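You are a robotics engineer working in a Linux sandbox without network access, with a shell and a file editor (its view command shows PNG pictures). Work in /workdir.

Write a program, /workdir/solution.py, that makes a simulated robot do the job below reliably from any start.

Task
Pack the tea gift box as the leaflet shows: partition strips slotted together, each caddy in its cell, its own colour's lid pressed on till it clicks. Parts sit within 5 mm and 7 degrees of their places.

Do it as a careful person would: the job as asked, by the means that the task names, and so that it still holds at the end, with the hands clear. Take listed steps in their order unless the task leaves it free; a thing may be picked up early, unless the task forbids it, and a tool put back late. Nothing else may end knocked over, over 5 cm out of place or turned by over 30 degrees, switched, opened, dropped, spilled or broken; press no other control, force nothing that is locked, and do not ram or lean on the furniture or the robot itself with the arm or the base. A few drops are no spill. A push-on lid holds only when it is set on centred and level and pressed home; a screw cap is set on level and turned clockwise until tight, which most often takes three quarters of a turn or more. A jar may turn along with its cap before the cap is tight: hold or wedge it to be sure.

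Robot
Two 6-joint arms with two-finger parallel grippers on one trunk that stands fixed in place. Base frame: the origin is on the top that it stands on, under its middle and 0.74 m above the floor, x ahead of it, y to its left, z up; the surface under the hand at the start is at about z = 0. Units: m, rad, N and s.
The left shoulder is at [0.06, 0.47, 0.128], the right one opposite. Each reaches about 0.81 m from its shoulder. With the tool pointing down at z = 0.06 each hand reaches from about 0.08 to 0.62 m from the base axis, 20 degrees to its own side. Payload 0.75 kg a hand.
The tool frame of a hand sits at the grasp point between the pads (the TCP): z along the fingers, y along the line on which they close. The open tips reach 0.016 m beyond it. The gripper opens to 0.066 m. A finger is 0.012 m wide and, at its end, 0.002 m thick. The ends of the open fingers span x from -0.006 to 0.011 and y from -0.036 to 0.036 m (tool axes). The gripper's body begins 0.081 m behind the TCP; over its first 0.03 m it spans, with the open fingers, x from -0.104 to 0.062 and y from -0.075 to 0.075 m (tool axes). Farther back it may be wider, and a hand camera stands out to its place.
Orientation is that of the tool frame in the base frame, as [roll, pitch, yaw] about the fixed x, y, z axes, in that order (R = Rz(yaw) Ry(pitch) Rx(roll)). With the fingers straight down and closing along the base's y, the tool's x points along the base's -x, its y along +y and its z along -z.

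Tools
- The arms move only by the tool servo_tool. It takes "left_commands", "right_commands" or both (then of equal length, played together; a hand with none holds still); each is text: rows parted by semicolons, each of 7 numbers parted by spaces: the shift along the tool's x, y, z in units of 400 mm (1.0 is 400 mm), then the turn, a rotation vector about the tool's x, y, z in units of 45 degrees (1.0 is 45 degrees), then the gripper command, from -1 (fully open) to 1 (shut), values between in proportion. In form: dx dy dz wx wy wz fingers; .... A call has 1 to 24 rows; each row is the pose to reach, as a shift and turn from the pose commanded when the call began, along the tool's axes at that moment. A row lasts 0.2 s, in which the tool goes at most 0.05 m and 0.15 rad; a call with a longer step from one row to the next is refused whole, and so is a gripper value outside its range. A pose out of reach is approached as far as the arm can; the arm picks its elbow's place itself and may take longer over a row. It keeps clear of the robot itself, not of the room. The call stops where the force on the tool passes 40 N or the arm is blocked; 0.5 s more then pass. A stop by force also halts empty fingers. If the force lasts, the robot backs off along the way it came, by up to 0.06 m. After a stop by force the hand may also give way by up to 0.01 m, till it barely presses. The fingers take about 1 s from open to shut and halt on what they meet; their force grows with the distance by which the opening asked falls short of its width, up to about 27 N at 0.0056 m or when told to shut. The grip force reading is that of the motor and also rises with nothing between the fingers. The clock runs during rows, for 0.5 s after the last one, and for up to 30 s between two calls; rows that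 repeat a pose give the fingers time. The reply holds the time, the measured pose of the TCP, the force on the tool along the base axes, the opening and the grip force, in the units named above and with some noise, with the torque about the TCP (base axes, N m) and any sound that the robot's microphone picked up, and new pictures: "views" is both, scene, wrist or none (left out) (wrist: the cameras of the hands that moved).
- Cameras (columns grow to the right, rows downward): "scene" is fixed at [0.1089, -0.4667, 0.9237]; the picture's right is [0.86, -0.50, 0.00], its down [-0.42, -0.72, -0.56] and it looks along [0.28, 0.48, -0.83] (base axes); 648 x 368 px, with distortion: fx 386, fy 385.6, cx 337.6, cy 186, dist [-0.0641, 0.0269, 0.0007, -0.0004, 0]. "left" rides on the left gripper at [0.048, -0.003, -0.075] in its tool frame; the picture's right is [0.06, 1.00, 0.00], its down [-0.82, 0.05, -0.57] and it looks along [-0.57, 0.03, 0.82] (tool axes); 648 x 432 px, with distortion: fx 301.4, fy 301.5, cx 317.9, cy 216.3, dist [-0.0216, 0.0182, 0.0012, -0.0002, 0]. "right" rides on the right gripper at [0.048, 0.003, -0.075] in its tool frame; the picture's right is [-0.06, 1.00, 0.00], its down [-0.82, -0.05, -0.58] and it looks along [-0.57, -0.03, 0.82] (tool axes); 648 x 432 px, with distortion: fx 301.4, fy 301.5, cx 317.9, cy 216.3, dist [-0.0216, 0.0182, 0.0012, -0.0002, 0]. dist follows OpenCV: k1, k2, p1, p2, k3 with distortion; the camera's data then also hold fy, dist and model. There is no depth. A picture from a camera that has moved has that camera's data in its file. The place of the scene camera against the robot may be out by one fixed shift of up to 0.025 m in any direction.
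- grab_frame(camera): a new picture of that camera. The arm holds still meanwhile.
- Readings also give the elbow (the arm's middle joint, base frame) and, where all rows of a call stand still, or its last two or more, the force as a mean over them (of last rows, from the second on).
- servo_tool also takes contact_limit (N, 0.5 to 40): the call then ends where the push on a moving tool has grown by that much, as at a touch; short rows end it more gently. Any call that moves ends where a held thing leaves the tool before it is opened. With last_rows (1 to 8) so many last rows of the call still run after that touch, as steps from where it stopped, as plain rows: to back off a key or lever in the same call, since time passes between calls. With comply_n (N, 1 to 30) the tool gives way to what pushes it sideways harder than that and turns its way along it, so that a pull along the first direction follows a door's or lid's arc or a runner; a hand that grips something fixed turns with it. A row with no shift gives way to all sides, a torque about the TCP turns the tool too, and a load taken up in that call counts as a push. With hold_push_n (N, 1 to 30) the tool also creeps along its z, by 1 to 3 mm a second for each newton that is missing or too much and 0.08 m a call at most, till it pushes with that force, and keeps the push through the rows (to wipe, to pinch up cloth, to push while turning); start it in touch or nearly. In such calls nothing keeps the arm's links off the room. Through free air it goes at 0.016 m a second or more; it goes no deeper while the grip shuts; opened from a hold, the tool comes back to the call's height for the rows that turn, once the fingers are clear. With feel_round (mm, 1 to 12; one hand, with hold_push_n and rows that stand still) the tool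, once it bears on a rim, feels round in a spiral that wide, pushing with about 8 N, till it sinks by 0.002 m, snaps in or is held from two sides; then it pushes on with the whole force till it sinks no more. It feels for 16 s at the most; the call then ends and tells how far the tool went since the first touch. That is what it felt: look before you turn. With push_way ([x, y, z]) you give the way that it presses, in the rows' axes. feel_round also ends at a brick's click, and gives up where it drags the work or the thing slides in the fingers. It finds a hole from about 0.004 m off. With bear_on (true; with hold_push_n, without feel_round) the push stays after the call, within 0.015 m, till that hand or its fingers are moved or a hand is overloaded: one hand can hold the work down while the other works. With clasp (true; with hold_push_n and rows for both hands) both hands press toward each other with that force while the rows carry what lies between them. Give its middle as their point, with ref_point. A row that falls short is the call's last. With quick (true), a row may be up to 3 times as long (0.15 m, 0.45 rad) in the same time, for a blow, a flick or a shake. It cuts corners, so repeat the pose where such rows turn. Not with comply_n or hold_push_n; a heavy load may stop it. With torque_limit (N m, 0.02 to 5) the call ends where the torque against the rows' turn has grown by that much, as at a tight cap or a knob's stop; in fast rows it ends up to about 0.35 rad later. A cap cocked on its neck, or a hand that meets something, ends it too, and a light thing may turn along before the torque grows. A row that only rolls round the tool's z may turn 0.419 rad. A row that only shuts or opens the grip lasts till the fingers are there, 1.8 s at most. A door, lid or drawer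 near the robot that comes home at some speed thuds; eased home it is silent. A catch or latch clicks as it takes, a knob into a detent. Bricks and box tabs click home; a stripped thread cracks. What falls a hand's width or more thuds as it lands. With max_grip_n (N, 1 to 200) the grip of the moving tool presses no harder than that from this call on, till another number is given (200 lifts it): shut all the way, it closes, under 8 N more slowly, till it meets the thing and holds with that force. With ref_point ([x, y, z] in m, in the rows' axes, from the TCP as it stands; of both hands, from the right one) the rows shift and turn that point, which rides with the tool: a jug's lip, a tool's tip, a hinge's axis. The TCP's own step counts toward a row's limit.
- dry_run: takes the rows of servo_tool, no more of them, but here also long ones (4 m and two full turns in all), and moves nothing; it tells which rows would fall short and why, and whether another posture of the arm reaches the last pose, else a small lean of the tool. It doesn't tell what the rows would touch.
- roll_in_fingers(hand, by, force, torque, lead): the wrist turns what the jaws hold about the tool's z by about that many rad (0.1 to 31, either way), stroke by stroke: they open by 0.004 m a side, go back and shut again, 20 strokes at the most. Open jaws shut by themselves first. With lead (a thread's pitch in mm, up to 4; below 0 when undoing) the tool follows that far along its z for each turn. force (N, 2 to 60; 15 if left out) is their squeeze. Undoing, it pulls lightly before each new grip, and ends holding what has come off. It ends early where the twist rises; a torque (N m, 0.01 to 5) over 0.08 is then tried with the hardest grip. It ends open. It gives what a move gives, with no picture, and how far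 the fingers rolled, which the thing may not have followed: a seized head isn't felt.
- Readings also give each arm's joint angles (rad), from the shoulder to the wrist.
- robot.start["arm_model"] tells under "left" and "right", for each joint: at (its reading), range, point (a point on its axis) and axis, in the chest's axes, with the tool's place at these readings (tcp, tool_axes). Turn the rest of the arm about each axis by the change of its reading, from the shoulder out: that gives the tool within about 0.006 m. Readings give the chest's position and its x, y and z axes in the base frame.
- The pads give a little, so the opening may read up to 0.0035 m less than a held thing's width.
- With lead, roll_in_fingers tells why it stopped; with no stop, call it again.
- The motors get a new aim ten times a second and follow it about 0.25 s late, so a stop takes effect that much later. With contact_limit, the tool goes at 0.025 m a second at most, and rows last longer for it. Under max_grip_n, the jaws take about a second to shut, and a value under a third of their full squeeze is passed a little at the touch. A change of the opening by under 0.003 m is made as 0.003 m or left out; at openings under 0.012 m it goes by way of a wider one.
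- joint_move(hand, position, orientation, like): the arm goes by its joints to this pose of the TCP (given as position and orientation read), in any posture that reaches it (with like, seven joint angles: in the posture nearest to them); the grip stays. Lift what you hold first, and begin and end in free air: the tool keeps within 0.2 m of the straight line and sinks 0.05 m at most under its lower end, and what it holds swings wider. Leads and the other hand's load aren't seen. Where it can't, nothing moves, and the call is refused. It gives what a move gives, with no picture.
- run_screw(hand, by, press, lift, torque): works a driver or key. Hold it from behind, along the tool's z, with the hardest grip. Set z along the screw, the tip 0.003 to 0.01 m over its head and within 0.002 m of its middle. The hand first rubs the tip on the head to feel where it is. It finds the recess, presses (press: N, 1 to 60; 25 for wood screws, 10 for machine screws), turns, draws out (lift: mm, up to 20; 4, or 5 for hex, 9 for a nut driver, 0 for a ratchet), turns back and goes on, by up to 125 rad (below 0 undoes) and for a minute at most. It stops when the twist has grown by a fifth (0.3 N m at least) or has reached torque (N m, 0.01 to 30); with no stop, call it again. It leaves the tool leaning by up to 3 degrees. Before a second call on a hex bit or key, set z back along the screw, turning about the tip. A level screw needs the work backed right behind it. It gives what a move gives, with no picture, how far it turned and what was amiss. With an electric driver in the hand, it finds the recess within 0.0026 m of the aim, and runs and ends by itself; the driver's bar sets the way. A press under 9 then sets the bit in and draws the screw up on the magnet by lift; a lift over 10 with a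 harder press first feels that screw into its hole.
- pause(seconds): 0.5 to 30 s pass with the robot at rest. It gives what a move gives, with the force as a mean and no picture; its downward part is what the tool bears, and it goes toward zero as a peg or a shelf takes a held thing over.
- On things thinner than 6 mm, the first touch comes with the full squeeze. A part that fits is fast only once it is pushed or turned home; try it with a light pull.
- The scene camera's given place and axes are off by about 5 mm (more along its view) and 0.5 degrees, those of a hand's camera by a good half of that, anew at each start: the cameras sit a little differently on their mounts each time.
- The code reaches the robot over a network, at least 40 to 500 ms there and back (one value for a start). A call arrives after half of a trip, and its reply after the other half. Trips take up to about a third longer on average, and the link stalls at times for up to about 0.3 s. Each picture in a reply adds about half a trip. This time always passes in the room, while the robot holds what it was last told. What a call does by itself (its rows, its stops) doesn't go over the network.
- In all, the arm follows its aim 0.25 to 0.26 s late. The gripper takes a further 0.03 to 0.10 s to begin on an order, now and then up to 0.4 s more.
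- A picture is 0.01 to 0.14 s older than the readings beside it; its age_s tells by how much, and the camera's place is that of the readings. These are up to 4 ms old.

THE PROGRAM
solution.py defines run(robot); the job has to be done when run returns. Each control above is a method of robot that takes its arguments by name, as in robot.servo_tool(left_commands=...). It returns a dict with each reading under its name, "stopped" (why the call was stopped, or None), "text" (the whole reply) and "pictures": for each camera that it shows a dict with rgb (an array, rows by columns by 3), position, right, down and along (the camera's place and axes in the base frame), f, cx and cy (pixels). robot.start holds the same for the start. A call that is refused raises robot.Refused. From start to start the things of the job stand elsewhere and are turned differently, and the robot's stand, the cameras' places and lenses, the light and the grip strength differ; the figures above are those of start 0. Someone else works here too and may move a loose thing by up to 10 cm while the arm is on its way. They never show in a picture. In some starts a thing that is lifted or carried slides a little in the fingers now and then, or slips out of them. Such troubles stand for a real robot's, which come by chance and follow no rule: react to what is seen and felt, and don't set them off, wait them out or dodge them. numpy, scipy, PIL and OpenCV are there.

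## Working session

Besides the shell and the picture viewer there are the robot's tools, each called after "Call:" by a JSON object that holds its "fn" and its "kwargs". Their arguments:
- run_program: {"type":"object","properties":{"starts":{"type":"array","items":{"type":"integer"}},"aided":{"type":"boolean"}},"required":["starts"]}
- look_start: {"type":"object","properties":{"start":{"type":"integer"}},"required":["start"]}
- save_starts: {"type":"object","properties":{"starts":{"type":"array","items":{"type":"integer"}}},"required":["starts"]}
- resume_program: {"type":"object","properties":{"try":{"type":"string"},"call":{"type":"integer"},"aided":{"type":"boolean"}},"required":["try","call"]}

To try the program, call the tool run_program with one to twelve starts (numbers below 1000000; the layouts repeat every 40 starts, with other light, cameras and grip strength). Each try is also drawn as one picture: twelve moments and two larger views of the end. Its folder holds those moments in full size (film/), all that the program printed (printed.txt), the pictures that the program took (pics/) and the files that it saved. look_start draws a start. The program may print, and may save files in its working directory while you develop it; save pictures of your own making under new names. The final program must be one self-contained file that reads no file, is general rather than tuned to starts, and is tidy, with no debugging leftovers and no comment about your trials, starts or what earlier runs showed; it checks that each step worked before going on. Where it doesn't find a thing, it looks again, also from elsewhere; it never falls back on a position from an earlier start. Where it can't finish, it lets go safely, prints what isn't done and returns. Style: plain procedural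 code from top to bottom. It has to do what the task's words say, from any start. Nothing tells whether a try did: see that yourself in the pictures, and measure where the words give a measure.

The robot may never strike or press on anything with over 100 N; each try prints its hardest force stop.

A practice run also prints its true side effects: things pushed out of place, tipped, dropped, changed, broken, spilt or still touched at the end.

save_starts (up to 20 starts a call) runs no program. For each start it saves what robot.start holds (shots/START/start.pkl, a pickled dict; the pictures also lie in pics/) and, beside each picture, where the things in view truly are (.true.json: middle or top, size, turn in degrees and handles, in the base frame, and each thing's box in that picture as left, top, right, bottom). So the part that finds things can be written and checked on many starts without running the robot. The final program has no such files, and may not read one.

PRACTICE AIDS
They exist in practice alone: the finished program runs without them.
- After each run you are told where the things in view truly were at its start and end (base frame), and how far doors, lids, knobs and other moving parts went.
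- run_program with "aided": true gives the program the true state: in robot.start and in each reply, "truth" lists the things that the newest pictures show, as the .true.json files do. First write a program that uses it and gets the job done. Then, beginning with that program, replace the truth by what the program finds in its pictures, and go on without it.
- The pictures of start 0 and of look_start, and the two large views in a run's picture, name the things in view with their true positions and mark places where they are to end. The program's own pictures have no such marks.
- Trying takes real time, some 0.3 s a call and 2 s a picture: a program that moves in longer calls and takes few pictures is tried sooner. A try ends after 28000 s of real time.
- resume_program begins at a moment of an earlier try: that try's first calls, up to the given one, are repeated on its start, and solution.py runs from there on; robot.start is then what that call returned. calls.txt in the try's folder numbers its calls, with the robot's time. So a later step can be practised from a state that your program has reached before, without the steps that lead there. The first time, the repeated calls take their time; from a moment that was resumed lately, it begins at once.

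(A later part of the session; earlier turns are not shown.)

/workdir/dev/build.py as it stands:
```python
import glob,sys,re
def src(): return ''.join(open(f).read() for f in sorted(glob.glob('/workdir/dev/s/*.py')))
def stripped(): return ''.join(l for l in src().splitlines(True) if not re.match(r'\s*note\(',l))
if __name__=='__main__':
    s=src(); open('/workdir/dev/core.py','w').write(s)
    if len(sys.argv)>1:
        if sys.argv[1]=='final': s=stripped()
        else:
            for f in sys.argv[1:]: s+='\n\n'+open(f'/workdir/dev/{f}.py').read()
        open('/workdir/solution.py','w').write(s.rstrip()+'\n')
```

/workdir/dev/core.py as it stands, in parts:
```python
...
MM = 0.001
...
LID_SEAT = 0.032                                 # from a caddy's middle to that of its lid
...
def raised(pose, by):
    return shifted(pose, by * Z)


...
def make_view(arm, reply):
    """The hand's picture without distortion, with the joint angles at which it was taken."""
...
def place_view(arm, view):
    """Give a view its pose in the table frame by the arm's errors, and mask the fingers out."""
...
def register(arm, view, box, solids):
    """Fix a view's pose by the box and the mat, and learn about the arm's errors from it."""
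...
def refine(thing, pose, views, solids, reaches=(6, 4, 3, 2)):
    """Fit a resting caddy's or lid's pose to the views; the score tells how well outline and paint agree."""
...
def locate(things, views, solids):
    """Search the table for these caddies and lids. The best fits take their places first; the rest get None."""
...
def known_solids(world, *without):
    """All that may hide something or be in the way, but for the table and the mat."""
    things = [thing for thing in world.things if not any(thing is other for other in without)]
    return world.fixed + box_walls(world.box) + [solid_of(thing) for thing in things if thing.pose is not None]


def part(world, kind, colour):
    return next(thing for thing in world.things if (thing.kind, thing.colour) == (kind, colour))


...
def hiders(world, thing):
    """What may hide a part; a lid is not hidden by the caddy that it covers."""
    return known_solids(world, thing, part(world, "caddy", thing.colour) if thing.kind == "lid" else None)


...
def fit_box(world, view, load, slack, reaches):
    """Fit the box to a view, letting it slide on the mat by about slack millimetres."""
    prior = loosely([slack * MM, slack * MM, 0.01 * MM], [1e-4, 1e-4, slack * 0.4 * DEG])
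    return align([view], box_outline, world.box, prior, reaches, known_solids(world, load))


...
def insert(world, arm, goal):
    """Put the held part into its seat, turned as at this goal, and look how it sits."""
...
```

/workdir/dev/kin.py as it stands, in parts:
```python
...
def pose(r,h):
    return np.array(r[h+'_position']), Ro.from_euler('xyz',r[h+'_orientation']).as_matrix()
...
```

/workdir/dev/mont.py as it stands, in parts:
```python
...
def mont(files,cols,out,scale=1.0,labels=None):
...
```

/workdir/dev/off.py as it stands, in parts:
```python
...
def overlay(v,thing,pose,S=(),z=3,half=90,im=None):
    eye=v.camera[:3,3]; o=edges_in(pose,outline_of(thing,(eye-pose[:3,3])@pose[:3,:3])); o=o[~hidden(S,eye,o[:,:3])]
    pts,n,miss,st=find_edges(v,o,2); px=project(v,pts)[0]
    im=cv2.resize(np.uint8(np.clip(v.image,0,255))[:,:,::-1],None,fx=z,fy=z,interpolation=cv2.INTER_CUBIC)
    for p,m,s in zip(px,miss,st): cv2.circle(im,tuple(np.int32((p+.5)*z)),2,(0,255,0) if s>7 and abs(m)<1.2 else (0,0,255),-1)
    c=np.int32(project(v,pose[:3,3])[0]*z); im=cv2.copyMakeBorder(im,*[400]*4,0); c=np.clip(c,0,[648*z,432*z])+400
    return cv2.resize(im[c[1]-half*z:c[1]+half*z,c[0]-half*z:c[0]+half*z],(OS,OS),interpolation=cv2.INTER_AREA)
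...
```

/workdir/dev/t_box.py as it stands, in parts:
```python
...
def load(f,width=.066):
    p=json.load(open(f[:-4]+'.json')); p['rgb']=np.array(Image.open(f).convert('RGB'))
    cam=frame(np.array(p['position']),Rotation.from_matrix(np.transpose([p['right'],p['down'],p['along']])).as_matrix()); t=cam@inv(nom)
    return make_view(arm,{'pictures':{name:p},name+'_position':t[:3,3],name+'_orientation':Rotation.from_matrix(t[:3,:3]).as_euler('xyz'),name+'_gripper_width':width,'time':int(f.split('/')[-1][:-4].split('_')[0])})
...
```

Call:
{"fn": "run_program", "kwargs": {"starts": [4006,4032], "aided": true}}

```text
start 4006: the program ran to its end; ended at 1115 s after 691 calls; force stops 0; side effects: none; picture: runs/038_start4006/film.png
truly, at the start (base frame, m): long partition strip middle [0.497, -0.05, 0.031], turned -90.0 degrees; short partition strip middle [0.234, -0.05, 0.031], turned -90.0 degrees; short partition strip middle [0.272, -0.05, 0.031], turned -90.0 degrees; short partition strip middle [0.31, -0.05, 0.031], turned -90.0 degrees; tea caddy middle [0.479, 0.273, 0.043], turned -124.0 degrees; tea caddy middle [0.231, 0.11, 0.043], turned 19.0 degrees; tea caddy middle [0.329, 0.303, 0.043], turned 167.0 degrees; tea caddy middle [0.455, 0.134, 0.043], turned -4.0 degrees; tea caddy middle [0.452, 0.196, 0.043], turned -90.0 degrees; tea caddy middle [0.379, 0.104, 0.043], turned 164.0 degrees; tea caddy middle [0.223, 0.232, 0.043], turned -26.0 degrees; tea caddy middle [0.252, 0.318, 0.043], turned -24.0 degrees; red caddy lid middle [0.372, -0.22, 0.016], turned -90.0 degrees; yellow caddy lid middle [0.209, -0.393, 0.014], turned -123.0 degrees; green caddy lid middle [0.522, -0.316, 0.016], turned -22.0 degrees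; white caddy lid middle [0.129, -0.275, 0.008], turned 98.0 degrees
truly, at the end (base frame, m): long partition strip middle [0.397, -0.05, 0.035], turned -91.0 degrees; short partition strip middle [0.396, -0.104, 0.035], turned -178.0 degrees; short partition strip middle [0.398, 0.003, 0.035], turned 0.0 degrees; short partition strip middle [0.396, -0.05, 0.035], turned 179.0 degrees; tea caddy middle [0.426, 0.032, 0.047], turned -155.0 degrees; tea caddy middle [0.424, -0.025, 0.047], turned -12.0 degrees; tea caddy middle [0.421, -0.076, 0.047], turned 167.0 degrees; tea caddy middle [0.422, -0.131, 0.047], turned 26.0 degrees; tea caddy middle [0.372, 0.029, 0.047], turned -61.0 degrees; tea caddy middle [0.371, -0.023, 0.047], turned 148.0 degrees; tea caddy middle [0.369, -0.075, 0.047], turned -57.0 degrees; tea caddy middle [0.369, -0.13, 0.047], turned -55.0 degrees; red caddy lid middle [0.426, 0.032, 0.079], turned -107.0 degrees; orange caddy lid middle [0.424, -0.025, 0.078], turned -134.0 degrees; yellow caddy lid middle [0.421, -0.076, 0.078], turned 100.0 degrees; green caddy lid middle [0.422, -0.131, 0.078], turned -52.0 degrees
green caddy: it does not sit right

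start 4032: the program ran to its end; ended at 1100 s after 651 calls; force stops 0; side effects: none; picture: runs/038_start4032/film.png
truly, at the start (base frame, m): long partition strip middle [0.497, -0.05, 0.031], turned -90.0 degrees; short partition strip middle [0.234, -0.05, 0.031], turned -90.0 degrees; short partition strip middle [0.272, -0.05, 0.031], turned -90.0 degrees; short partition strip middle [0.31, -0.05, 0.031], turned -90.0 degrees; tea caddy middle [0.458, 0.295, 0.043], turned 103.0 degrees; tea caddy middle [0.277, 0.085, 0.043], turned 161.0 degrees; tea caddy middle [0.375, 0.321, 0.043], turned 122.0 degrees; tea caddy middle [0.478, 0.126, 0.043], turned -14.0 degrees; tea caddy middle [0.486, 0.208, 0.043], turned -56.0 degrees; tea caddy middle [0.372, 0.12, 0.043], turned -78.0 degrees; tea caddy middle [0.228, 0.208, 0.043], turned 57.0 degrees; tea caddy middle [0.173, 0.298, 0.023], turned 92.0 degrees; red caddy lid middle [0.372, -0.22, 0.016], turned -90.0 degrees; orange caddy lid middle [0.248, -0.295, 0.016], turned 49.0 degrees; yellow caddy lid middle [0.224, -0.386, 0.016], turned 14.0 degrees; white caddy lid middle [0.255, -0.198, 0.016], turned 104.0 degrees
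truly, at the end (base frame, m): long partition strip middle [0.4, -0.05, 0.035], turned -90.0 degrees; short partition strip middle [0.4, -0.104, 0.035], turned -179.0 degrees; short partition strip middle [0.4, 0.004, 0.035], turned 0.0 degrees; short partition strip middle [0.4, -0.05, 0.035], turned -180.0 degrees; tea caddy middle [0.427, 0.031, 0.047], turned 73.0 degrees; tea caddy middle [0.427, -0.022, 0.047], turned 145.0 degrees; tea caddy middle [0.427, -0.078, 0.047], turned 61.0 degrees; tea caddy middle [0.427, -0.129, 0.047], turned -2.0 degrees; tea caddy middle [0.373, 0.032, 0.047], turned -26.0 degrees; tea caddy middle [0.373, -0.023, 0.047], turned -93.0 degrees; tea caddy middle [0.373, -0.077, 0.047], turned 42.0 degrees; tea caddy middle [0.372, -0.132, 0.047], turned -98.0 degrees; red caddy lid middle [0.427, 0.032, 0.079], turned -90.0 degrees; orange caddy lid middle [0.427, -0.022, 0.078], turned 64.0 degrees; yellow caddy lid middle [0.427, -0.078, 0.078], turned 104.0 degrees; green caddy lid middle [0.427, -0.129, 0.078], turned -156.0 degrees
green caddy: it is not where it was
```

```bash
cd /workdir; python - <<'E'
import cv2,numpy as np,sys
sys.path.insert(0,'dev'); from mont import mont
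P='runs/037_start4006/pics/'
def c(n,x,y,r): 
    im=cv2.copyMakeBorder(cv2.imread(P+n+'.png'),200,200,200,200,0); return cv2.resize(im[200+y-r:200+y+r,200+x-r:200+x+r],(420,420),interpolation=cv2.INTER_CUBIC)
L=[('606_right',310,100,75),('624_right',310,95,75),('637_right',310,130,125),('646_right',310,85,75),('662_right',315,88,75),('665_left',335,120,100)]
mont([c(*a) for a in L],3,'tmp/a.png',1.0,[a[0] for a in L])
E
cat runs/037_start4006/pics/637_right.json | head -c 900; echo; sed -n 560,612p runs/037_start4006/calls.txt | cut -d' ' -f1,2 | tr '\n' ';'
```

```text
{"position": [0.3283, -0.0023, 0.1754], "right": [-0.6578, 0.752, 0.0427], "down": [0.5317, 0.4234, 0.7335], "along": [0.5335, 0.5052, -0.6784], "f": 301.4, "cx": 317.9, "cy": 216.3, "fy": 301.5, "dist": [-0.0216, 0.0182, 0.0012, -0.0002, 0], "model": "radial", "age_s": 0.096}
560 930.1;561 933.3;562 936.9;563 938.5;564 940.0;565 942.7;566 946.6;567 949.3;568 953.3;569 958.2;570 961.7;571 963.8;572 964.9;573 966.0;574 967.1;575 968.1;576 969.4;577 970.7;578 972.2;579 974.9;580 978.7;581 979.8;582 981.9;583 983.0;584 984.4;585 985.5;586 986.7;587 987.8;588 990.1;589 991.8;590 993.4;591 995.3;592 996.6;593 997.7;594 998.8;595 999.8;596 1000.9;597 1002.2;598 1003.2;599 1004.3;600 1005.4;601 1006.5;602 1008.1;603 1009.5;604 1010.4;605 1011.9;606 1015.2;607 1018.1;608 1020.0;609 1021.2;610 1022.3;611 1023.4;612 1024.5;
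```

View /workdir/tmp/a.png

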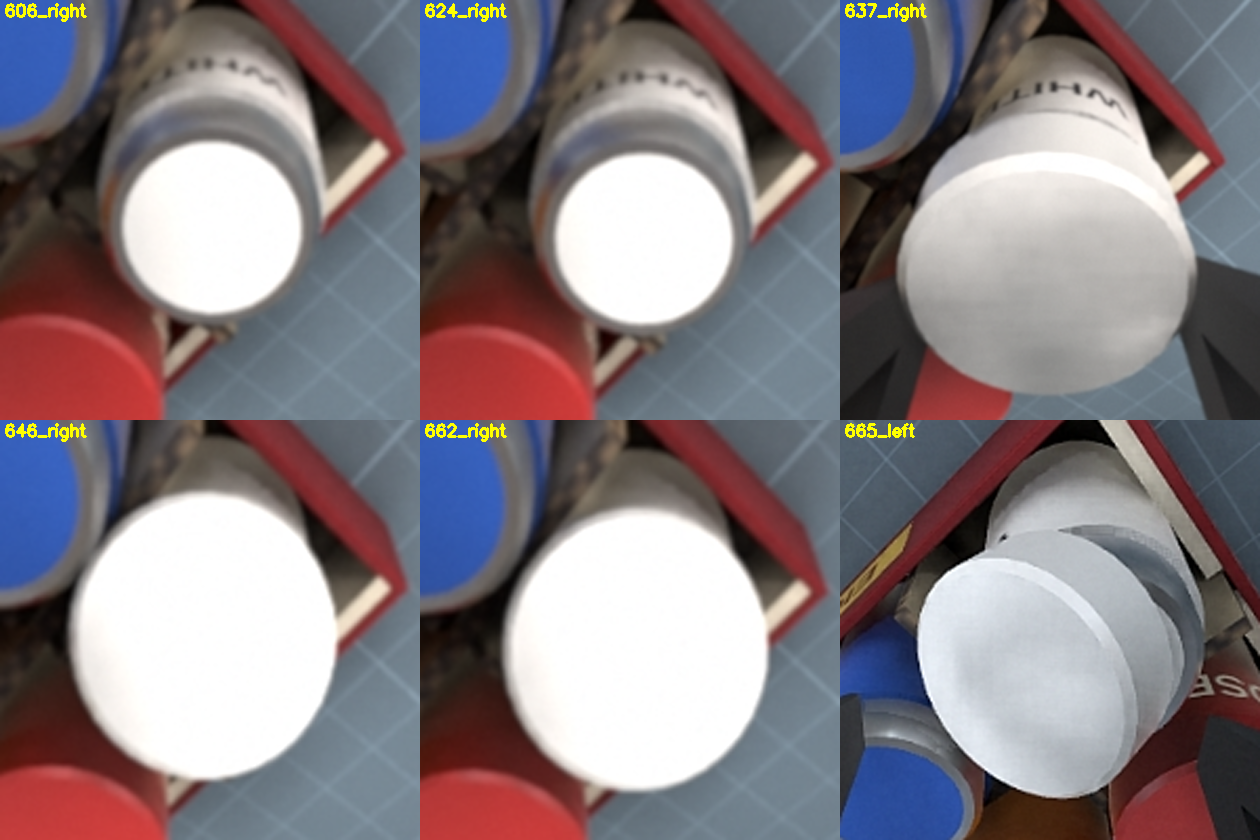

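```bash
cd /workdir/dev; sed -n 1,72p s/40_calib.py; grep -n "STEP 16" -A 32 ../runs/038_start4006/log.txt | grep -v "\] box\|\] look" | sed 's/  */ /g' | cut -c1-200 | head -24
```

```text
# ---------------------------------------------------------------- calibration

def make_view(arm, reply):
    """The hand's picture without distortion, with the joint angles at which it was taken."""
    picture = reply["pictures"][arm.name]
    focal, centre = np.array([picture["f"], picture.get("fy", picture["f"])]), np.array([picture["cx"], picture["cy"]])
    lens = np.array([[focal[0], 0, centre[0]], [0, focal[1], centre[1]], [0, 0, 1]])
    rgb, bent = np.asarray(picture["rgb"], np.uint8), np.asarray(picture.get("dist", np.zeros(5)), float)
    maps = cv2.initUndistortRectifyMap(lens, bent, None, lens, rgb.shape[1::-1], cv2.CV_32FC1)
    rgb = cv2.remap(rgb.astype(np.float32), *maps, cv2.INTER_LINEAR, borderMode=cv2.BORDER_REPLICATE)
    free = cv2.remap(np.pad(np.ones(np.subtract(rgb.shape[:2], 8), np.uint8), 4), *maps, cv2.INTER_NEAREST) > 0
    axes = Rotation.from_matrix(np.transpose([picture["right"], picture["down"], picture["along"]])).as_matrix()
    return Record(image=cv2.GaussianBlur(rgb, (0, 0), 0.6), focal=focal, centre=centre,
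                  camera=frame(np.asarray(picture["position"]) - SHOULDER[arm.name], axes), read=read_pose(arm, reply),
                  opening=reply[arm.name + "_gripper_width"], free=free, time=reply["time"], gains=arm.gains)


def read_pose(arm, reply):
    """The tool pose as the motors tell it, seen from the shoulder."""
    return frame(np.asarray(reply[arm.name + "_position"]) - SHOULDER[arm.name],
                 Rotation.from_euler("xyz", reply[arm.name + "_orientation"]).as_matrix())


def finger_outline(width):
    """The edges of the fingers that the hand's camera sees, in the tool frame."""
    lines = []
    for y in (-width / 2, width / 2):
        lines += [line([0.0075, y, 0.0172], [-0.0004, y, 0.0173], -Z, -BRIGHTER, 0.0007),
                  line([-0.0017, y, 0.0168], [-0.0115, y, -0.0425], X, -BRIGHTER, 0.002),
                  line([0.0115, y, -0.030], [0.0154, y, -0.045], X, -BRIGHTER, 0.002)]
    return np.concatenate(lines)


def find_mount(arm, views):
    """Where the camera really sits, from the edges of the open fingers in its pictures."""
    mounts = np.array([inv(view.read) @ view.camera for view in views])
    arm.nominal_mount = nudged(mounts[0], gap(mounts, mounts[0]).mean(0))
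    still = np.median([view.image for view in views], axis=0)
    view = Record(**{**vars(views[0]), "camera": np.eye(4), "image": 100 * np.log(still + 20)})
    outline = edges_in(inv(arm.nominal_mount), finger_outline(view.opening))

    def fit_from(shift, reaches):
        return align([view], lambda _: outline.copy(), frame(shift), loosely(3 * MM, 0.4 * DEG), reaches)

    # A fit may settle on the fingers' inner edges, so it is begun from many places.
    fits = [fit_from(np.array(shift), (15, 10, 6, 4, 3)) for shift in product(np.arange(-8, 9, 4) * MM, repeat=3)]
    fit = fit_from(max(fits, key=lambda fit: fit.share).pose[:3, 3], (6, 4, 3, 3))
    note("mount", arm.name, fit.share, sum(other.share > fit.share - 0.05 for other in fits))
    if fit.share < 0.6:
        raise Hopeless(f"the {arm.name} camera does not show the fingers")
    arm.mount = arm.nominal_mount @ inv(fit.pose)


def place_view(arm, view):
    """Give a view its pose in the table frame by the arm's errors, and mask the fingers out."""
    if not hasattr(view, "q"):
        view.q = inverse(view.camera @ inv(arm.nominal_mount))
        view.camera = arm.mount
        mask = np.zeros(view.free.shape, np.uint8)
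        for side in (-1, 1):
            corners = np.array([[-15, 0, -63], [-1.6, 0, 17.4], [9, 0, 17.5], [9, 3, 17.5], [25, 17, -36],
                                [27, 100, -36], [20, 100, -66]]) * MM + view.opening / 2 * Y
            cv2.fillPoly(mask, [np.int32(project(view, corners * [1, side, 1])[0])], 1)
        view.free &= cv2.dilate(mask, np.ones((9, 9), np.uint8)) == 0
    view.camera = true_pose(arm.errors, view.q) @ arm.mount


def seen_from(pose, edges_of, eye):
    """The outline of something at a pose, in the frame around it."""
    return edges_in(pose, edges_of((eye - pose[:3, 3]) @ pose[:3, :3]))


409:[556] STEP 16 lid white t 915 cpu 48.4
410-[556] plan lid white right (-272,-224,22 h105 l10 r0) (-26,83,93 h44 l10 r0)
413-[557] sight [-0.4 -0.1 -0. ] 103 0.971 0.847 [-0.2 -0.3 0.2 0.2 0.1 0. ]
415-[558] sight [-0.6 -0. -0.2] 56 0.643 0.507 [ 0.2 0.3 -0.3 -0.2 -0.2 0. ]
417-[559] sight [-0.5 -0. -0.4] 56 0.857 0.676 [ 0.6 -0.6 0.7 0.1 0.1 0. ]
418-[564] hover 4 [ 0.4 0.1 -0.1 -0.1 -0.2 -0.2] [-0.5 1.2 1.6 0.3 -0. -0.1]
419-[567] down [-1.1 0.7 -0. 0.2 0.1 0.5] 5.3 [-0.9 0.4 0.5]
420-[568] width 0.0459 31.2
421-[568] GRIP right lid white [0.24765, -0.95353, -0.1716, 0.00316, -0.96789, -0.25138, -0.0, 0.0, -0.04314, 0.16609, -0.98517, 0.01281, 0.0, 0.0, 0.0, 1.0]
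422-[571] grip 43 0.93 0.93 [ 0.4 -0.1 -0.2 0. 0. -0. ] [ 0.4 -0.1 -0.4 0. 0.4 -0. ]
425-[573] hover 1 [-0.6 -0.1 1. -0.2 -0.2 0.1] [-1.3 0.1 2.8 0.1 -0.1 0.2]
426-[575] down [-0.4 0.4 -0.7 -0. 0.1 0.1] -0.8 [-2.2 0.3 1.3]
429-[578] sight [-0.2 -0.2 -0.3] 32 0.781 0.532 [ 0.6 0.1 0.2 -0. -0. -0. ]
430-[584] hover 4 [ 0.6 0.2 -0.1 0.1 -0.2 -0.3] [ 0.2 1.3 2.9 0.4 -0.5 0.1]
431-[586] down [-1. 0.3 -1. -0.1 0.2 0.4] 2.6 [-1.8 1. 1.2]
432-[587] press 8 8.1 [ 0.7 2.7 -0.4 0.2 0.1 0.3] 
433-[588] press 12 2.5 [ 1.8 4.1 -0.4 0.7 -0.3 0.3] 
434-[589] press 16 9 [ 0.7 2.2 0. 1. -0.4 0.4] 
435-[590] press 20 12.5 [ 0.2 1.5 1. 1.1 -0.5 0.5] 
436-[591] press 24 20.9 [ 0.6 1.6 1.9 1.1 -0.7 0.5] snap
439-[594] sight [-0.1 -0.2 -0.2] 32 0.844 0.574 [-0.9 -0.9 0.2 0. 0. -0. ]
440-[594] STEP 17 lid blue t 970 cpu 49.4
441-[594] plan lid blue right (-67,-380,28 h-15 l0 r2) (-25,23,92 h-46 l-0 r0)
```

```bash
cd /workdir/dev; python build.py; cat >> off.py <<'E'

import json
def pic_view(path,world,reg=True,width=0.066,load=None):
    j=json.load(open(path[:-4]+'.json')); name='left' if 'left' in path.split('/')[-1] else 'right'
    arm=[a for a in world.arms if a.name==name][0]
    j['rgb']=cv2.imread(path)[:,:,::-1].copy()
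    r={'pictures':{name:j},name+'_position':[0,0,0],name+'_orientation':[0,0,0],name+'_gripper_width':width,'time':hash(path)%100000}
    v=make_view(arm,r); place_view(arm,v)
    if reg: v.registered=register(arm,v,world.box,known_solids(world,load))
    return arm,v
E
cat > t_w1.py <<'E'
from off import *
w,n=pickle.load(open('/workdir/runs/038_start4006/w16.pkl','rb'))
P='/workdir/runs/037_start4006/pics/'
lid=part(w,'lid','white'); print(lid.pose[:3,3]/MM)
ims=[]
for names in (['607_right','608_right'],['620_right','621_right','622_right','623_right','626_right','627_right']):
    V=[pic_view(P+n+'.png',w)[1] for n in names]
    if names[0].startswith('620'):
        lid.pose=None; locate([lid],V[:4],known_solids(w)); print('located',lid.pose[:3,3]/MM,lid.score)
    for n,v in list(zip(names,V))[-2:]:
        fit=refine(lid,lid.pose,[v],hiders(w,lid),(14,9,6,4,3,2)); print(n,fit.count,round(fit.share,2),round(fit.score,2),fit.pose[:3,3]/MM,fit.pose[:3,2])
        lid.pose=fit.pose; ims.append(overlay(v,lid,fit.pose,half=95))
cv2.imwrite('/workdir/tmp/a.png',np.vstack([np.hstack(ims[:2]),np.hstack(ims[2:])]))
E
python t_w1.py
```

```text
[-272.   -225.59    8.32]
607_right 56 0.66 0.52 [-271.67 -225.42    8.06] [-0. -0.  1.]
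608_right 56 0.88 0.69 [-271.19 -225.56    8.76] [ 0. -0.  1.]
located [-311.69 -150.02    8.13] 0.8087431693989071
626_right 56 0.55 0.44 [-311.97 -146.55    8.12] [ 0. -0.  1.]
627_right 56 0.43 0.34 [-312.57 -145.96    8.11] [-0. -0.  1.]
```

View /workdir/tmp/a.png

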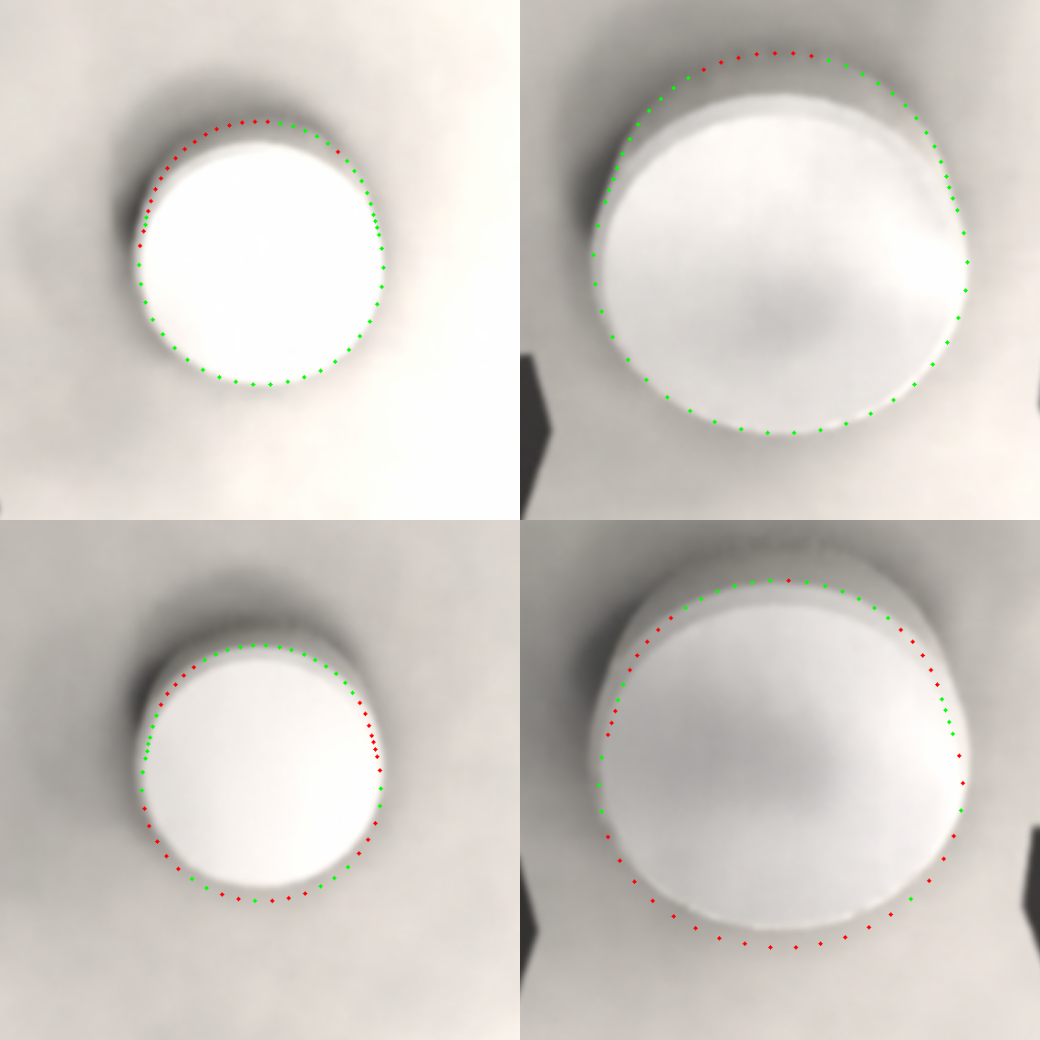

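```bash
cd /workdir/dev; ls ../runs/037_start4032/pics/*.png | awk -F/ '{print $NF}' | sed 's/.png//' | tail -48 | tr '\n' ' '; cat > t_w2.py <<'E'
from off import *
w,n=pickle.load(open('/workdir/runs/038_start4032/w16.pkl','rb'))
F=sorted(glob.glob('/workdir/runs/037_start4032/pics/*_right.png'))[-34:]
cad=part(w,'caddy','black'); lid=part(w,'lid','black'); ims=[]
for f in F:
    a,v=pic_view(f,w)
    if norm(v.camera[:2,3]-cad.pose[:2,3])>0.14: continue
    b=fit_box(w,v,None,1,(5,3,2)).pose
    fc=refine(cad,cad.pose,[v],known_solids(w,cad),(9,6,4,3,2)); lid.pose=raised(cad.pose,LID_SEAT)
    fl=refine(lid,lid.pose,[v],hiders(w,lid),(14,9,6,4,3,2)); lid.pose=None
    print(f[-13:-4],'caddy',round(fc.share,2),(inv(b)@fc.pose-cad.place)[:2,3]/MM,'lid',round(fl.share,2),(inv(b)@fl.pose-cad.place)[:2,3]/MM)
E
python t_w2.py; cat > t_prs.py <<'E'
import glob,re,numpy as np
np.set_printoptions(precision=1,suppress=True,linewidth=200)
R=[]
num=lambda s:[float(x) for x in re.findall(r'-?\d+\.?\d*(?:e-?\d+)?',s)]
for f in sorted(glob.glob('/workdir/runs/02[6-8]*/log.txt')+glob.glob('/workdir/runs/03[18]*/log.txt')):
    cur=[];step=''
    for l in open(f):
        w=l.split()
        if len(w)<2: continue
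        if w[1]=='STEP': step=w[2]
        if w[1]=='plan': plan=l
        if w[1]=='down': down=num(l[l.index('down'):])[:2]
        if w[1]=='press': cur.append(num(l[l.index('press'):])[:5])
        elif w[1]=='sight' and cur:
            d=num(l[l.rindex('['):])[:2]; c=np.array(cur); cur=[]
            R.append((f.split('/')[-2],step,plan.split()[4],c,d,down,plan[plan.rindex('('):].strip()))
print(len(R))
mx=np.array([np.hypot(r[3][:,2],r[3][:,3]).max() for r in R]); last=np.array([np.hypot(*r[3][-1,2:4]) for r in R]); mv=np.array([np.hypot(*r[4]) for r in R])
for n,a in(('max drift',mx),('last',last),('lid moved',mv)): print(n,np.percentile(a,[50,75,90,97,100]))
for k in range(6):
    a=np.array([r[3][k] for r in R if len(r[3])>k and r[2]=='right']); print(k,len(a),a.mean(0),a.std(0))
for r in sorted(R,key=lambda r:-np.hypot(*r[4]))[:8]: print(r[0],r[1],r[2],r[6],'down',r[5],'moved',r[4],[tuple(x) for x in r[3][:,1:4].tolist()])
E
python t_prs.py
```

```text
586_right 588_right 589_right 590_right 601_right 608_right 609_right 610_right 611_right 620_right 627_right 639_right 640_right 641_right 642_right 652_right 664_right 678_right 679_right 680_right 681_right 691_right 698_right 699_right 700_right 701_right 702_right 703_right 704_right 705_right 706_right 707_right 708_right 709_right 710_right 711_right 714_left 715_left 716_left 717_left 719_right 720_right 729_right 737_right 745_right 755_right 771_right 781_right 627_right caddy 0.0 [-0.   -1.56] lid 0.0 [-0.   -1.56]
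639_right caddy 0.0 [ 0.09 -1.56] lid 0.0 [ 0.09 -1.56]
640_right caddy 0.94 [ 0.79 -1.14] lid 0.6 [ 6.21 -5.49]
641_right caddy 0.0 [ 0.86 -1.85] lid 0.0 [ 0.86 -1.85]
642_right caddy 0.0 [-0.27 -1.74] lid 0.0 [-0.27 -1.74]
652_right caddy 1.0 [ 0.85 -1.3 ] lid 0.35 [-0.37 -1.95]
664_right caddy 0.93 [ 0.78 -1.1 ] lid 0.64 [ 7.14 -5.27]
678_right caddy 0.92 [ 0.81 -1.13] lid 0.64 [ 4.02 -4.51]
679_right caddy 0.86 [-0.01 -1.87] lid 0.41 [-3.86 -0.79]
691_right caddy 0.53 [-0.05 -1.92] lid 0.34 [ 1.62 -3.3 ]
698_right caddy 0.37 [-4.42 -2.27] lid 0.59 [-2.37  2.37]
699_right caddy 0.22 [-2.54 -3.52] lid 0.75 [-1.11  2.52]
700_right caddy 0.38 [3.55 0.31] lid 0.64 [-0.8   1.06]
701_right caddy 0.4 [-5.25 -4.54] lid 0.73 [-0.58  2.14]
702_right caddy 0.0 [-0.17 -1.62] lid 1.0 [-1.62  3.33]
719_right caddy 0.28 [-2.1   0.51] lid 0.75 [-1.88  3.38]
720_right caddy 0.22 [-0.9   0.45] lid 0.94 [-1.9   4.16]
729_right caddy 0.24 [-1.2  -2.07] lid 0.16 [-2.22  1.33]
737_right caddy 0.29 [-1.38 -1.16] lid 0.16 [-2.13  2.06]
745_right caddy 0.27 [-1.06 -1.04] lid 0.19 [-0.3   1.15]
755_right caddy 0.29 [-0.97 -0.84] lid 0.16 [-2.03  2.61]
771_right caddy 0.23 [ 0.1 -0.4] lid 0.84 [-1.64  4.46]
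781_right caddy 0.26 [ 0.16 -1.38] lid 0.81 [-1.21  3.75]
258
max drift [1.7 2.3 3.2 4.3 4.9]
last [1.6 2.1 2.6 3.  4.5]
lid moved [1.  1.4 1.8 2.3 3.3]
0 249 [ 8.  11.7  0.3  0.4  0.2] [0.  3.7 0.9 0.9 0.6]
1 238 [12.  14.8  0.6  0.9  0.6] [0.  4.2 1.  1.1 0.7]
2 200 [16.  17.3  0.7  1.1  1.2] [0.  4.7 0.9 1.1 0.8]
3 49 [20.  15.9  1.   1.4  0.8] [0.  4.1 0.8 0.9 0.7]
4 40 [24.  18.   1.1  1.6  1.4] [0.  2.5 0.7 0.7 0.5]
5 2 [28.  18.4  1.   1.   2.1] [0.  0.9 1.2 0.7 0.2]
026_start22 8 right (27,81,94 h45 l20 r-0) down [-1.5, 0.5] moved [-2.1, -2.5] [(9.0, -0.2, 2.4), (6.5, 0.2, 3.3), (14.5, 0.3, 3.2), (14.8, 0.4, 3.2), (15.8, 0.4, 3.3)]
027_start17 16 right (-24,77,94 h44 l20 r-0) down [0.6, -1.0] moved [-1.4, -2.7] [(10.3, 1.7, 0.2), (13.1, 3.0, 2.4), (8.0, 2.3, 1.3), (12.6, 1.8, 1.0), (21.4, 2.3, 1.9)]
026_start14 16 right (-29,81,94 h45 l28 r-0) down [0.4, 0.9] moved [-1.7, -2.5] [(13.5, 0.9, 2.0), (14.9, 1.2, 2.4), (17.1, 1.4, 2.9)]
027_start28 9 right (25,24,94 h60 l28 r-0) down [-1.1, 0.7] moved [-1.5, -2.0] [(10.6, -0.7, 1.8), (13.3, 0.1, 2.9)]
031_start2012 16 right (-24,82,94 h45 l20 r0) down [-0.3, 0.3] moved [-0.8, -2.3] [(7.4, 1.2, 2.7), (6.9, 1.7, 4.1), (9.2, 1.5, 3.2), (12.1, 0.9, 2.4), (25.4, 0.3, 1.4)]
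027_start17 10 right (30,-29,93 h60 l10 r-0) down [-0.4, -0.6] moved [-1.5, -1.9] [(9.1, 1.2, 1.4), (6.4, 2.1, 2.5), (7.9, 1.7, 1.6), (14.8, 1.3, 1.5), (18.9, 1.2, 1.4)]
027_start29 19 right (-26,-78,92 h45 l0 r-0) down [0.6, -1.0] moved [-2.2, -0.8] [(12.5, 0.6, -0.9), (18.1, 0.7, -0.8), (23.2, 0.8, -0.5)]
027_start30 8 right (27,80,94 h60 l20 r0) down [-0.1, 0.1] moved [-1.6, -1.7] [(5.0, 1.5, 1.9), (3.9, 2.8, 3.6), (9.5, 1.9, 2.5), (16.9, 1.4, 1.7), (17.8, 1.3, 2.2)]
```

```bash
cd /workdir; python - <<'E'
import cv2,numpy as np,sys
sys.path.insert(0,'dev'); from mont import mont
P='runs/037_start4032/pics/'
N='679 680 681 691 698 699 719 720 729 745 771 781'.split()
def c(n):
    im=cv2.imread(P+n+'_right.png')[0:270,165:475]; return np.uint8(255*(im/255.)**0.6)
mont([c(n) for n in N],4,'tmp/a.png',1.05,N)
E
```

```text
(no output)
```

View /workdir/tmp/a.png

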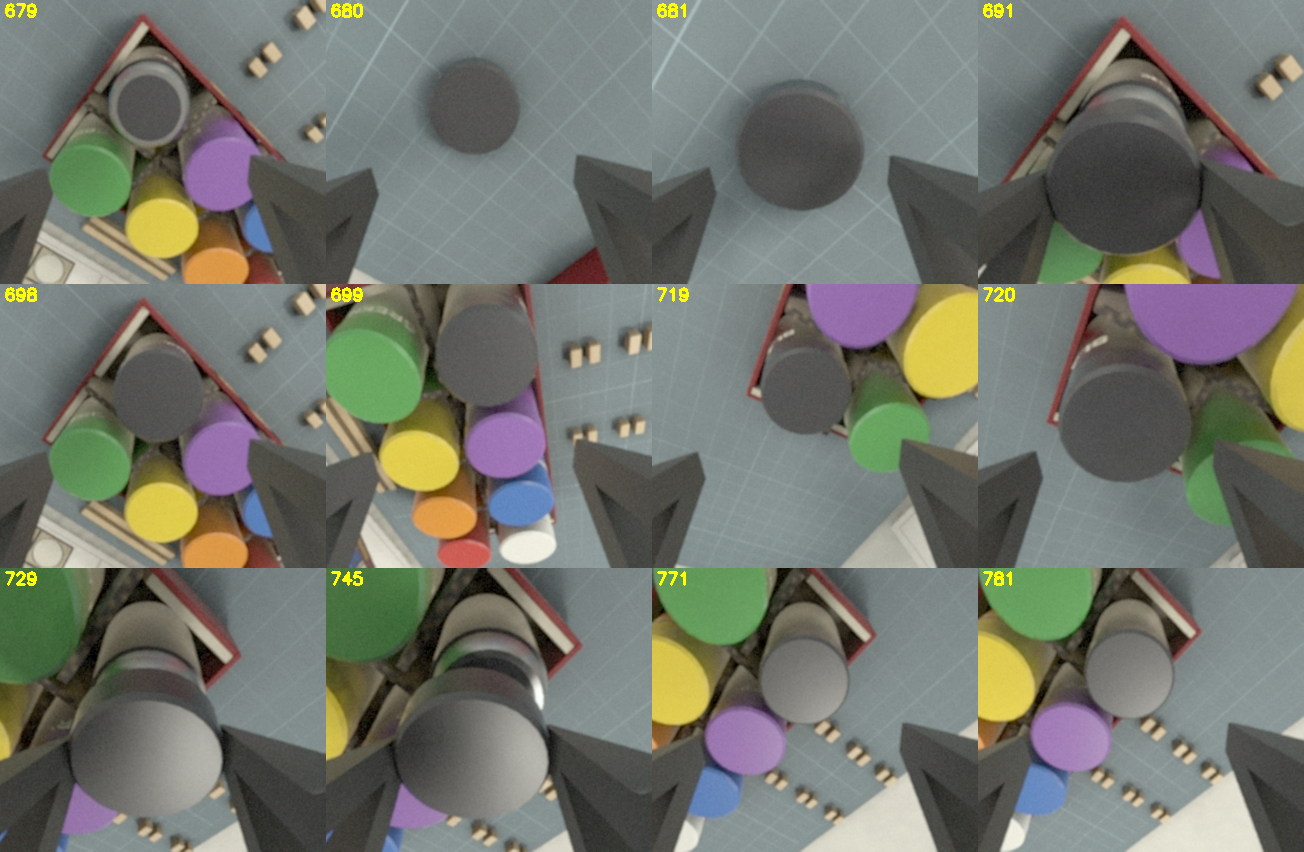

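```bash
cd /workdir/dev; cat > t_w3.py <<'E'
from off import *
w,n=pickle.load(open('/workdir/runs/038_start4032/w19.pkl','rb'))
P='/workdir/runs/037_start4032/pics/'
lid=part(w,'lid','black'); cad=part(w,'caddy','black'); print(lid.pose[:3,3]/MM)
ims=[]
for n in ['680_right','681_right']:
    a,v=pic_view(P+n+'.png',w)
    fit=refine(lid,lid.pose,[v],hiders(w,lid),(14,9,6,4,3,2)); print(n,fit.count,round(fit.share,2),round(fit.score,2),fit.pose[:3,3]/MM,fit.pose[:3,2])
    lid.pose=fit.pose; v.image=255*(v.image/255)**0.6; ims.append(overlay(v,lid,fit.pose,half=95))
for n in ['698_right','720_right']:
    a,v=pic_view(P+n+'.png',w); lid.pose=raised(cad.pose,LID_SEAT)
    lid.pose[:2,3]=(w.box@cad.place)[:2,3]+[0.0008,-0.0011]
    v.image=255*(v.image/255)**0.6; ims.append(overlay(v,lid,lid.pose,half=95))
cv2.imwrite('/workdir/tmp/a.png',np.vstack([np.hstack(ims[:2]),np.hstack(ims[2:])]))
E
python t_w3.py
```

```text
[ -28.4  -246.09   15.18]
680_right 56 0.86 0.68 [ -28.13 -246.08   16.25] [0. 0. 1.]
681_right 56 0.88 0.69 [ -28.16 -246.15   16.07] [-0.  0.  1.]
```

View /workdir/tmp/a.png

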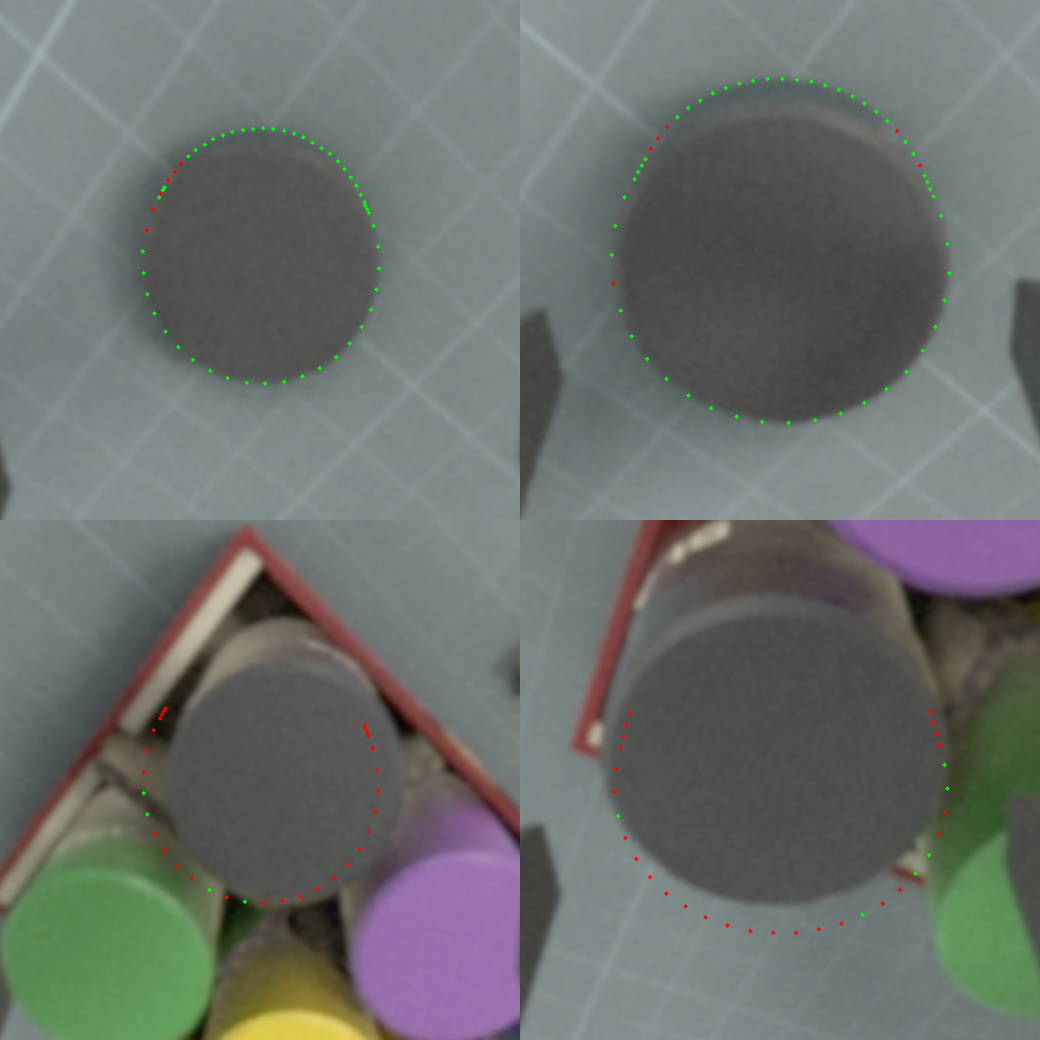

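```bash
cd /workdir; awk 'NR>1{printf "%s:%.1f ", $1, $2-p} {p=$2}' runs/037_start4032/calls.txt | tr ' ' '\n' | sed -n 612,665p | tr '\n' ' '; echo; python - <<'E'
import sys; sys.path.insert(0,'/workdir/dev'); import rec
L=rec.load('/workdir/runs/038_start4032')
print([(k,p['file'].split('/')[-1][:3]) for k,(n,kw,r) in enumerate(L) for p in (r.get('pictures') or {}).values()][-12:])
print([t for t in L[-3][2].get('truth',[]) if 'black' in t['name']])
E
grep -n "STEP 19" -A 40 runs/038_start4032/log.txt | grep -v "\] box\|GRIP" | sed 's/  */ /g' | cut -c1-160
```

```text
613:1.1 614:1.1 615:1.0 616:1.1 617:1.1 618:1.0 619:1.7 620:1.5 621:1.4 622:4.2 623:2.1 624:1.7 625:1.2 626:1.1 627:1.0 628:1.5 629:1.3 630:1.4 631:2.5 632:2.3 633:1.1 634:1.3 635:1.0 636:1.5 637:1.3 638:1.9 639:1.6 640:1.6 641:2.3 642:3.9 643:2.1 644:3.1 645:3.7 646:3.2 647:5.5 648:5.5 649:2.8 650:4.1 651:2.7 652:3.5 653:2.7 654:5.1 655:2.9 656:2.8 657:2.0 658:3.8 659:2.9 660:4.1 661:1.9 662:1.3 663:1.0 664:1.5 665:1.3 666:1.4 
[(569, '625'), (570, '626'), (571, '628'), (585, '642'), (598, '655'), (610, '667'), (611, '669'), (612, '670'), (613, '671'), (624, '682'), (633, '691'), (649, '707')]
[]
493:[610] STEP 19 lid black t 1.04e+03 cpu 63.9
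494-[610] plan lid black right (-28,-243,27 h90 l0 r0) (-24,-80,92 h45 l-0 r0)
495-[611] look True [-0.1 0.5 0.4 0. -0.1 -0. ]
497-[611] sight [-0.1 0.5 0.4] 120 0.875 0.778 [ 0. 0.3 -0.1 0.1 -0.2 -0.1]
498-[612] look True [ 0.1 0. 0.3 0. 0. -0.1]
499-[612] sight [0.1 0. 0.3] 56 0.804 0.634 [ 0.5 -0.1 1. -0.2 -0.1 -0. ]
500-[613] look True [-0. 0. 0. -0.2 0. -0.1]
501-[613] sight [-0. 0. 0.] 56 0.786 0.62 [ 0.1 -0.3 0. 0.1 0. -0. ]
502-[618] hover 4 [-0.2 0.1 0. 0.2 -0.1 0.6] [-1.6 0.8 0.3 -0. 0.2 0.3]
503-[620] down [ 1.5 -1. 0.5 -0.2 -0.3 -0.5] 3.7 [-0.4 0.1 0.1]
504-[621] width 0.0461 31.1
506-[624] grip 45 0.844 0.841 [ 0.1 -0.1 0.4 0. 0.2 -0. ] [-0.2 -0.1 0.4 0. 3.1 -0. ]
507-[624] look True [ 0.3 -0. 0.2 0. -0. -0.1]
509-[627] hover 2 [ 0.1 0.2 -0.8 0.2 -0.1 -0. ] [ 0.3 0.1 0.8 0.2 0. -0. ]
510-[630] down [ 0.7 0.4 -0. 0.2 -0.2 -0.1] 3.5 [ 0.9 -0.6 -1.1]
511-[633] look True [-0.4 0.1 0. -0. 0. -0. ]
513-[633] sight [-0.4 0.1 0. ] 32 0.625 0.426 [-0.4 -0.1 0.2 0. -0. 0. ]
514-[641] hover 6 [ 0.1 -0.1 0.2 -0. 0. -0.1] [-0.7 1.8 0.3 0.1 0.1 -0. ]
515-[643] down [-0.3 -0.5 -0.3 -0.2 0.2 0.1] 6.2 [-1.2 1. -0.8]
516-[644] press 8 12.4 [-0.3 -0.5 0.5 -0.2 0.2 0.1] 
517-[645] press 12 19.2 [-0.1 -0.4 0.6 -0.1 0.3 0. ] 
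518-[646] press 16 18.5 [-0.2 -0.1 1.4 0.1 0.3 0. ] snap
519-[649] look True [ 0.2 0.4 0.3 0. -0. -0. ]
521-[649] sight [0.2 0.4 0.3] 32 0.625 0.426 [-0.8 -0.4 0.1 0. 0. 0. ]
522-[649] DONE t 1.1e+03 cpu 65
```

```bash
cd /workdir; cat > solution.py <<'E'
def run(robot):
    s=robot.start
    print({k:v for k,v in s.items() if k.startswith('right') and 'joint' not in k and 'elbow' not in k})
    r=robot.grab_frame(camera='right')
    for t in r.get('truth') or []:
        c=t.get('centre')
        if c and c[0]<0.39 and -0.15<c[1]<-0.1 and c[0]>0.35: print(t)
E
```

```text
(no output)
```

Call:
{"fn": "resume_program", "kwargs": {"try": "037_start4032", "call": 638, "aided": true}}

```text
start 4032: the program ran to its end; ended at 1086 s after 1 calls; force stops 0; side effects: none; picture: runs/039_start4032/film.png
truly, at the start (base frame, m): long partition strip middle [0.497, -0.05, 0.031], turned -90.0 degrees; short partition strip middle [0.234, -0.05, 0.031], turned -90.0 degrees; short partition strip middle [0.272, -0.05, 0.031], turned -90.0 degrees; short partition strip middle [0.31, -0.05, 0.031], turned -90.0 degrees; tea caddy middle [0.458, 0.295, 0.043], turned 103.0 degrees; tea caddy middle [0.277, 0.085, 0.043], turned 161.0 degrees; tea caddy middle [0.375, 0.321, 0.043], turned 122.0 degrees; tea caddy middle [0.478, 0.126, 0.043], turned -14.0 degrees; tea caddy middle [0.486, 0.208, 0.043], turned -56.0 degrees; tea caddy middle [0.372, 0.12, 0.043], turned -78.0 degrees; tea caddy middle [0.228, 0.208, 0.043], turned 57.0 degrees; tea caddy middle [0.173, 0.298, 0.023], turned 92.0 degrees; red caddy lid middle [0.372, -0.22, 0.016], turned -90.0 degrees; orange caddy lid middle [0.248, -0.295, 0.016], turned 49.0 degrees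; yellow caddy lid middle [0.224, -0.386, 0.016], turned 14.0 degrees; white caddy lid middle [0.255, -0.198, 0.016], turned 104.0 degrees
truly, at the end (base frame, m): long partition strip middle [0.399, -0.05, 0.035], turned -90.0 degrees; short partition strip middle [0.399, -0.104, 0.035], turned 178.0 degrees; short partition strip middle [0.399, 0.004, 0.035], turned 0.0 degrees; short partition strip middle [0.399, -0.05, 0.035], turned -180.0 degrees; tea caddy middle [0.428, 0.031, 0.047], turned 88.0 degrees; tea caddy middle [0.428, -0.022, 0.047], turned -170.0 degrees; tea caddy middle [0.425, -0.077, 0.047], turned 62.0 degrees; tea caddy middle [0.427, -0.132, 0.047], turned -28.0 degrees; tea caddy middle [0.373, 0.032, 0.047], turned -41.0 degrees; tea caddy middle [0.371, -0.023, 0.047], turned -78.0 degrees; tea caddy middle [0.372, -0.075, 0.047], turned 26.0 degrees; tea caddy middle [0.37, -0.128, 0.047], turned -97.0 degrees; red caddy lid middle [0.428, 0.031, 0.078], turned -105.0 degrees; orange caddy lid middle [0.428, -0.022, 0.078], turned 49.0 degrees; yellow caddy lid middle [0.425, -0.077, 0.078], turned 89.0 degrees; green caddy lid middle [0.427, -0.132, 0.078], turned -95.0 degrees
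{'right_position': [0.3753, -0.132, 0.0912], 'right_orientation': [3.102, -0.017, -2.332], 'right_contact_force': [4.4, 4.8, 1.1], 'right_mean force': [2.06, 2.23, 0.6], 'right_torque': [-0.27, 0.13, 0.04], 'right_gripper_width': 0.0576, 'right_gripper_force': 0.0}
{'name': 'tea caddy', 'centre': [0.37, -0.128, 0.047], 'size': [0.046, 0.046, 0.07], 'yaw': -97.0, 'tilt': 0, 'foot_top_z': [0.012, 0.082]}
```

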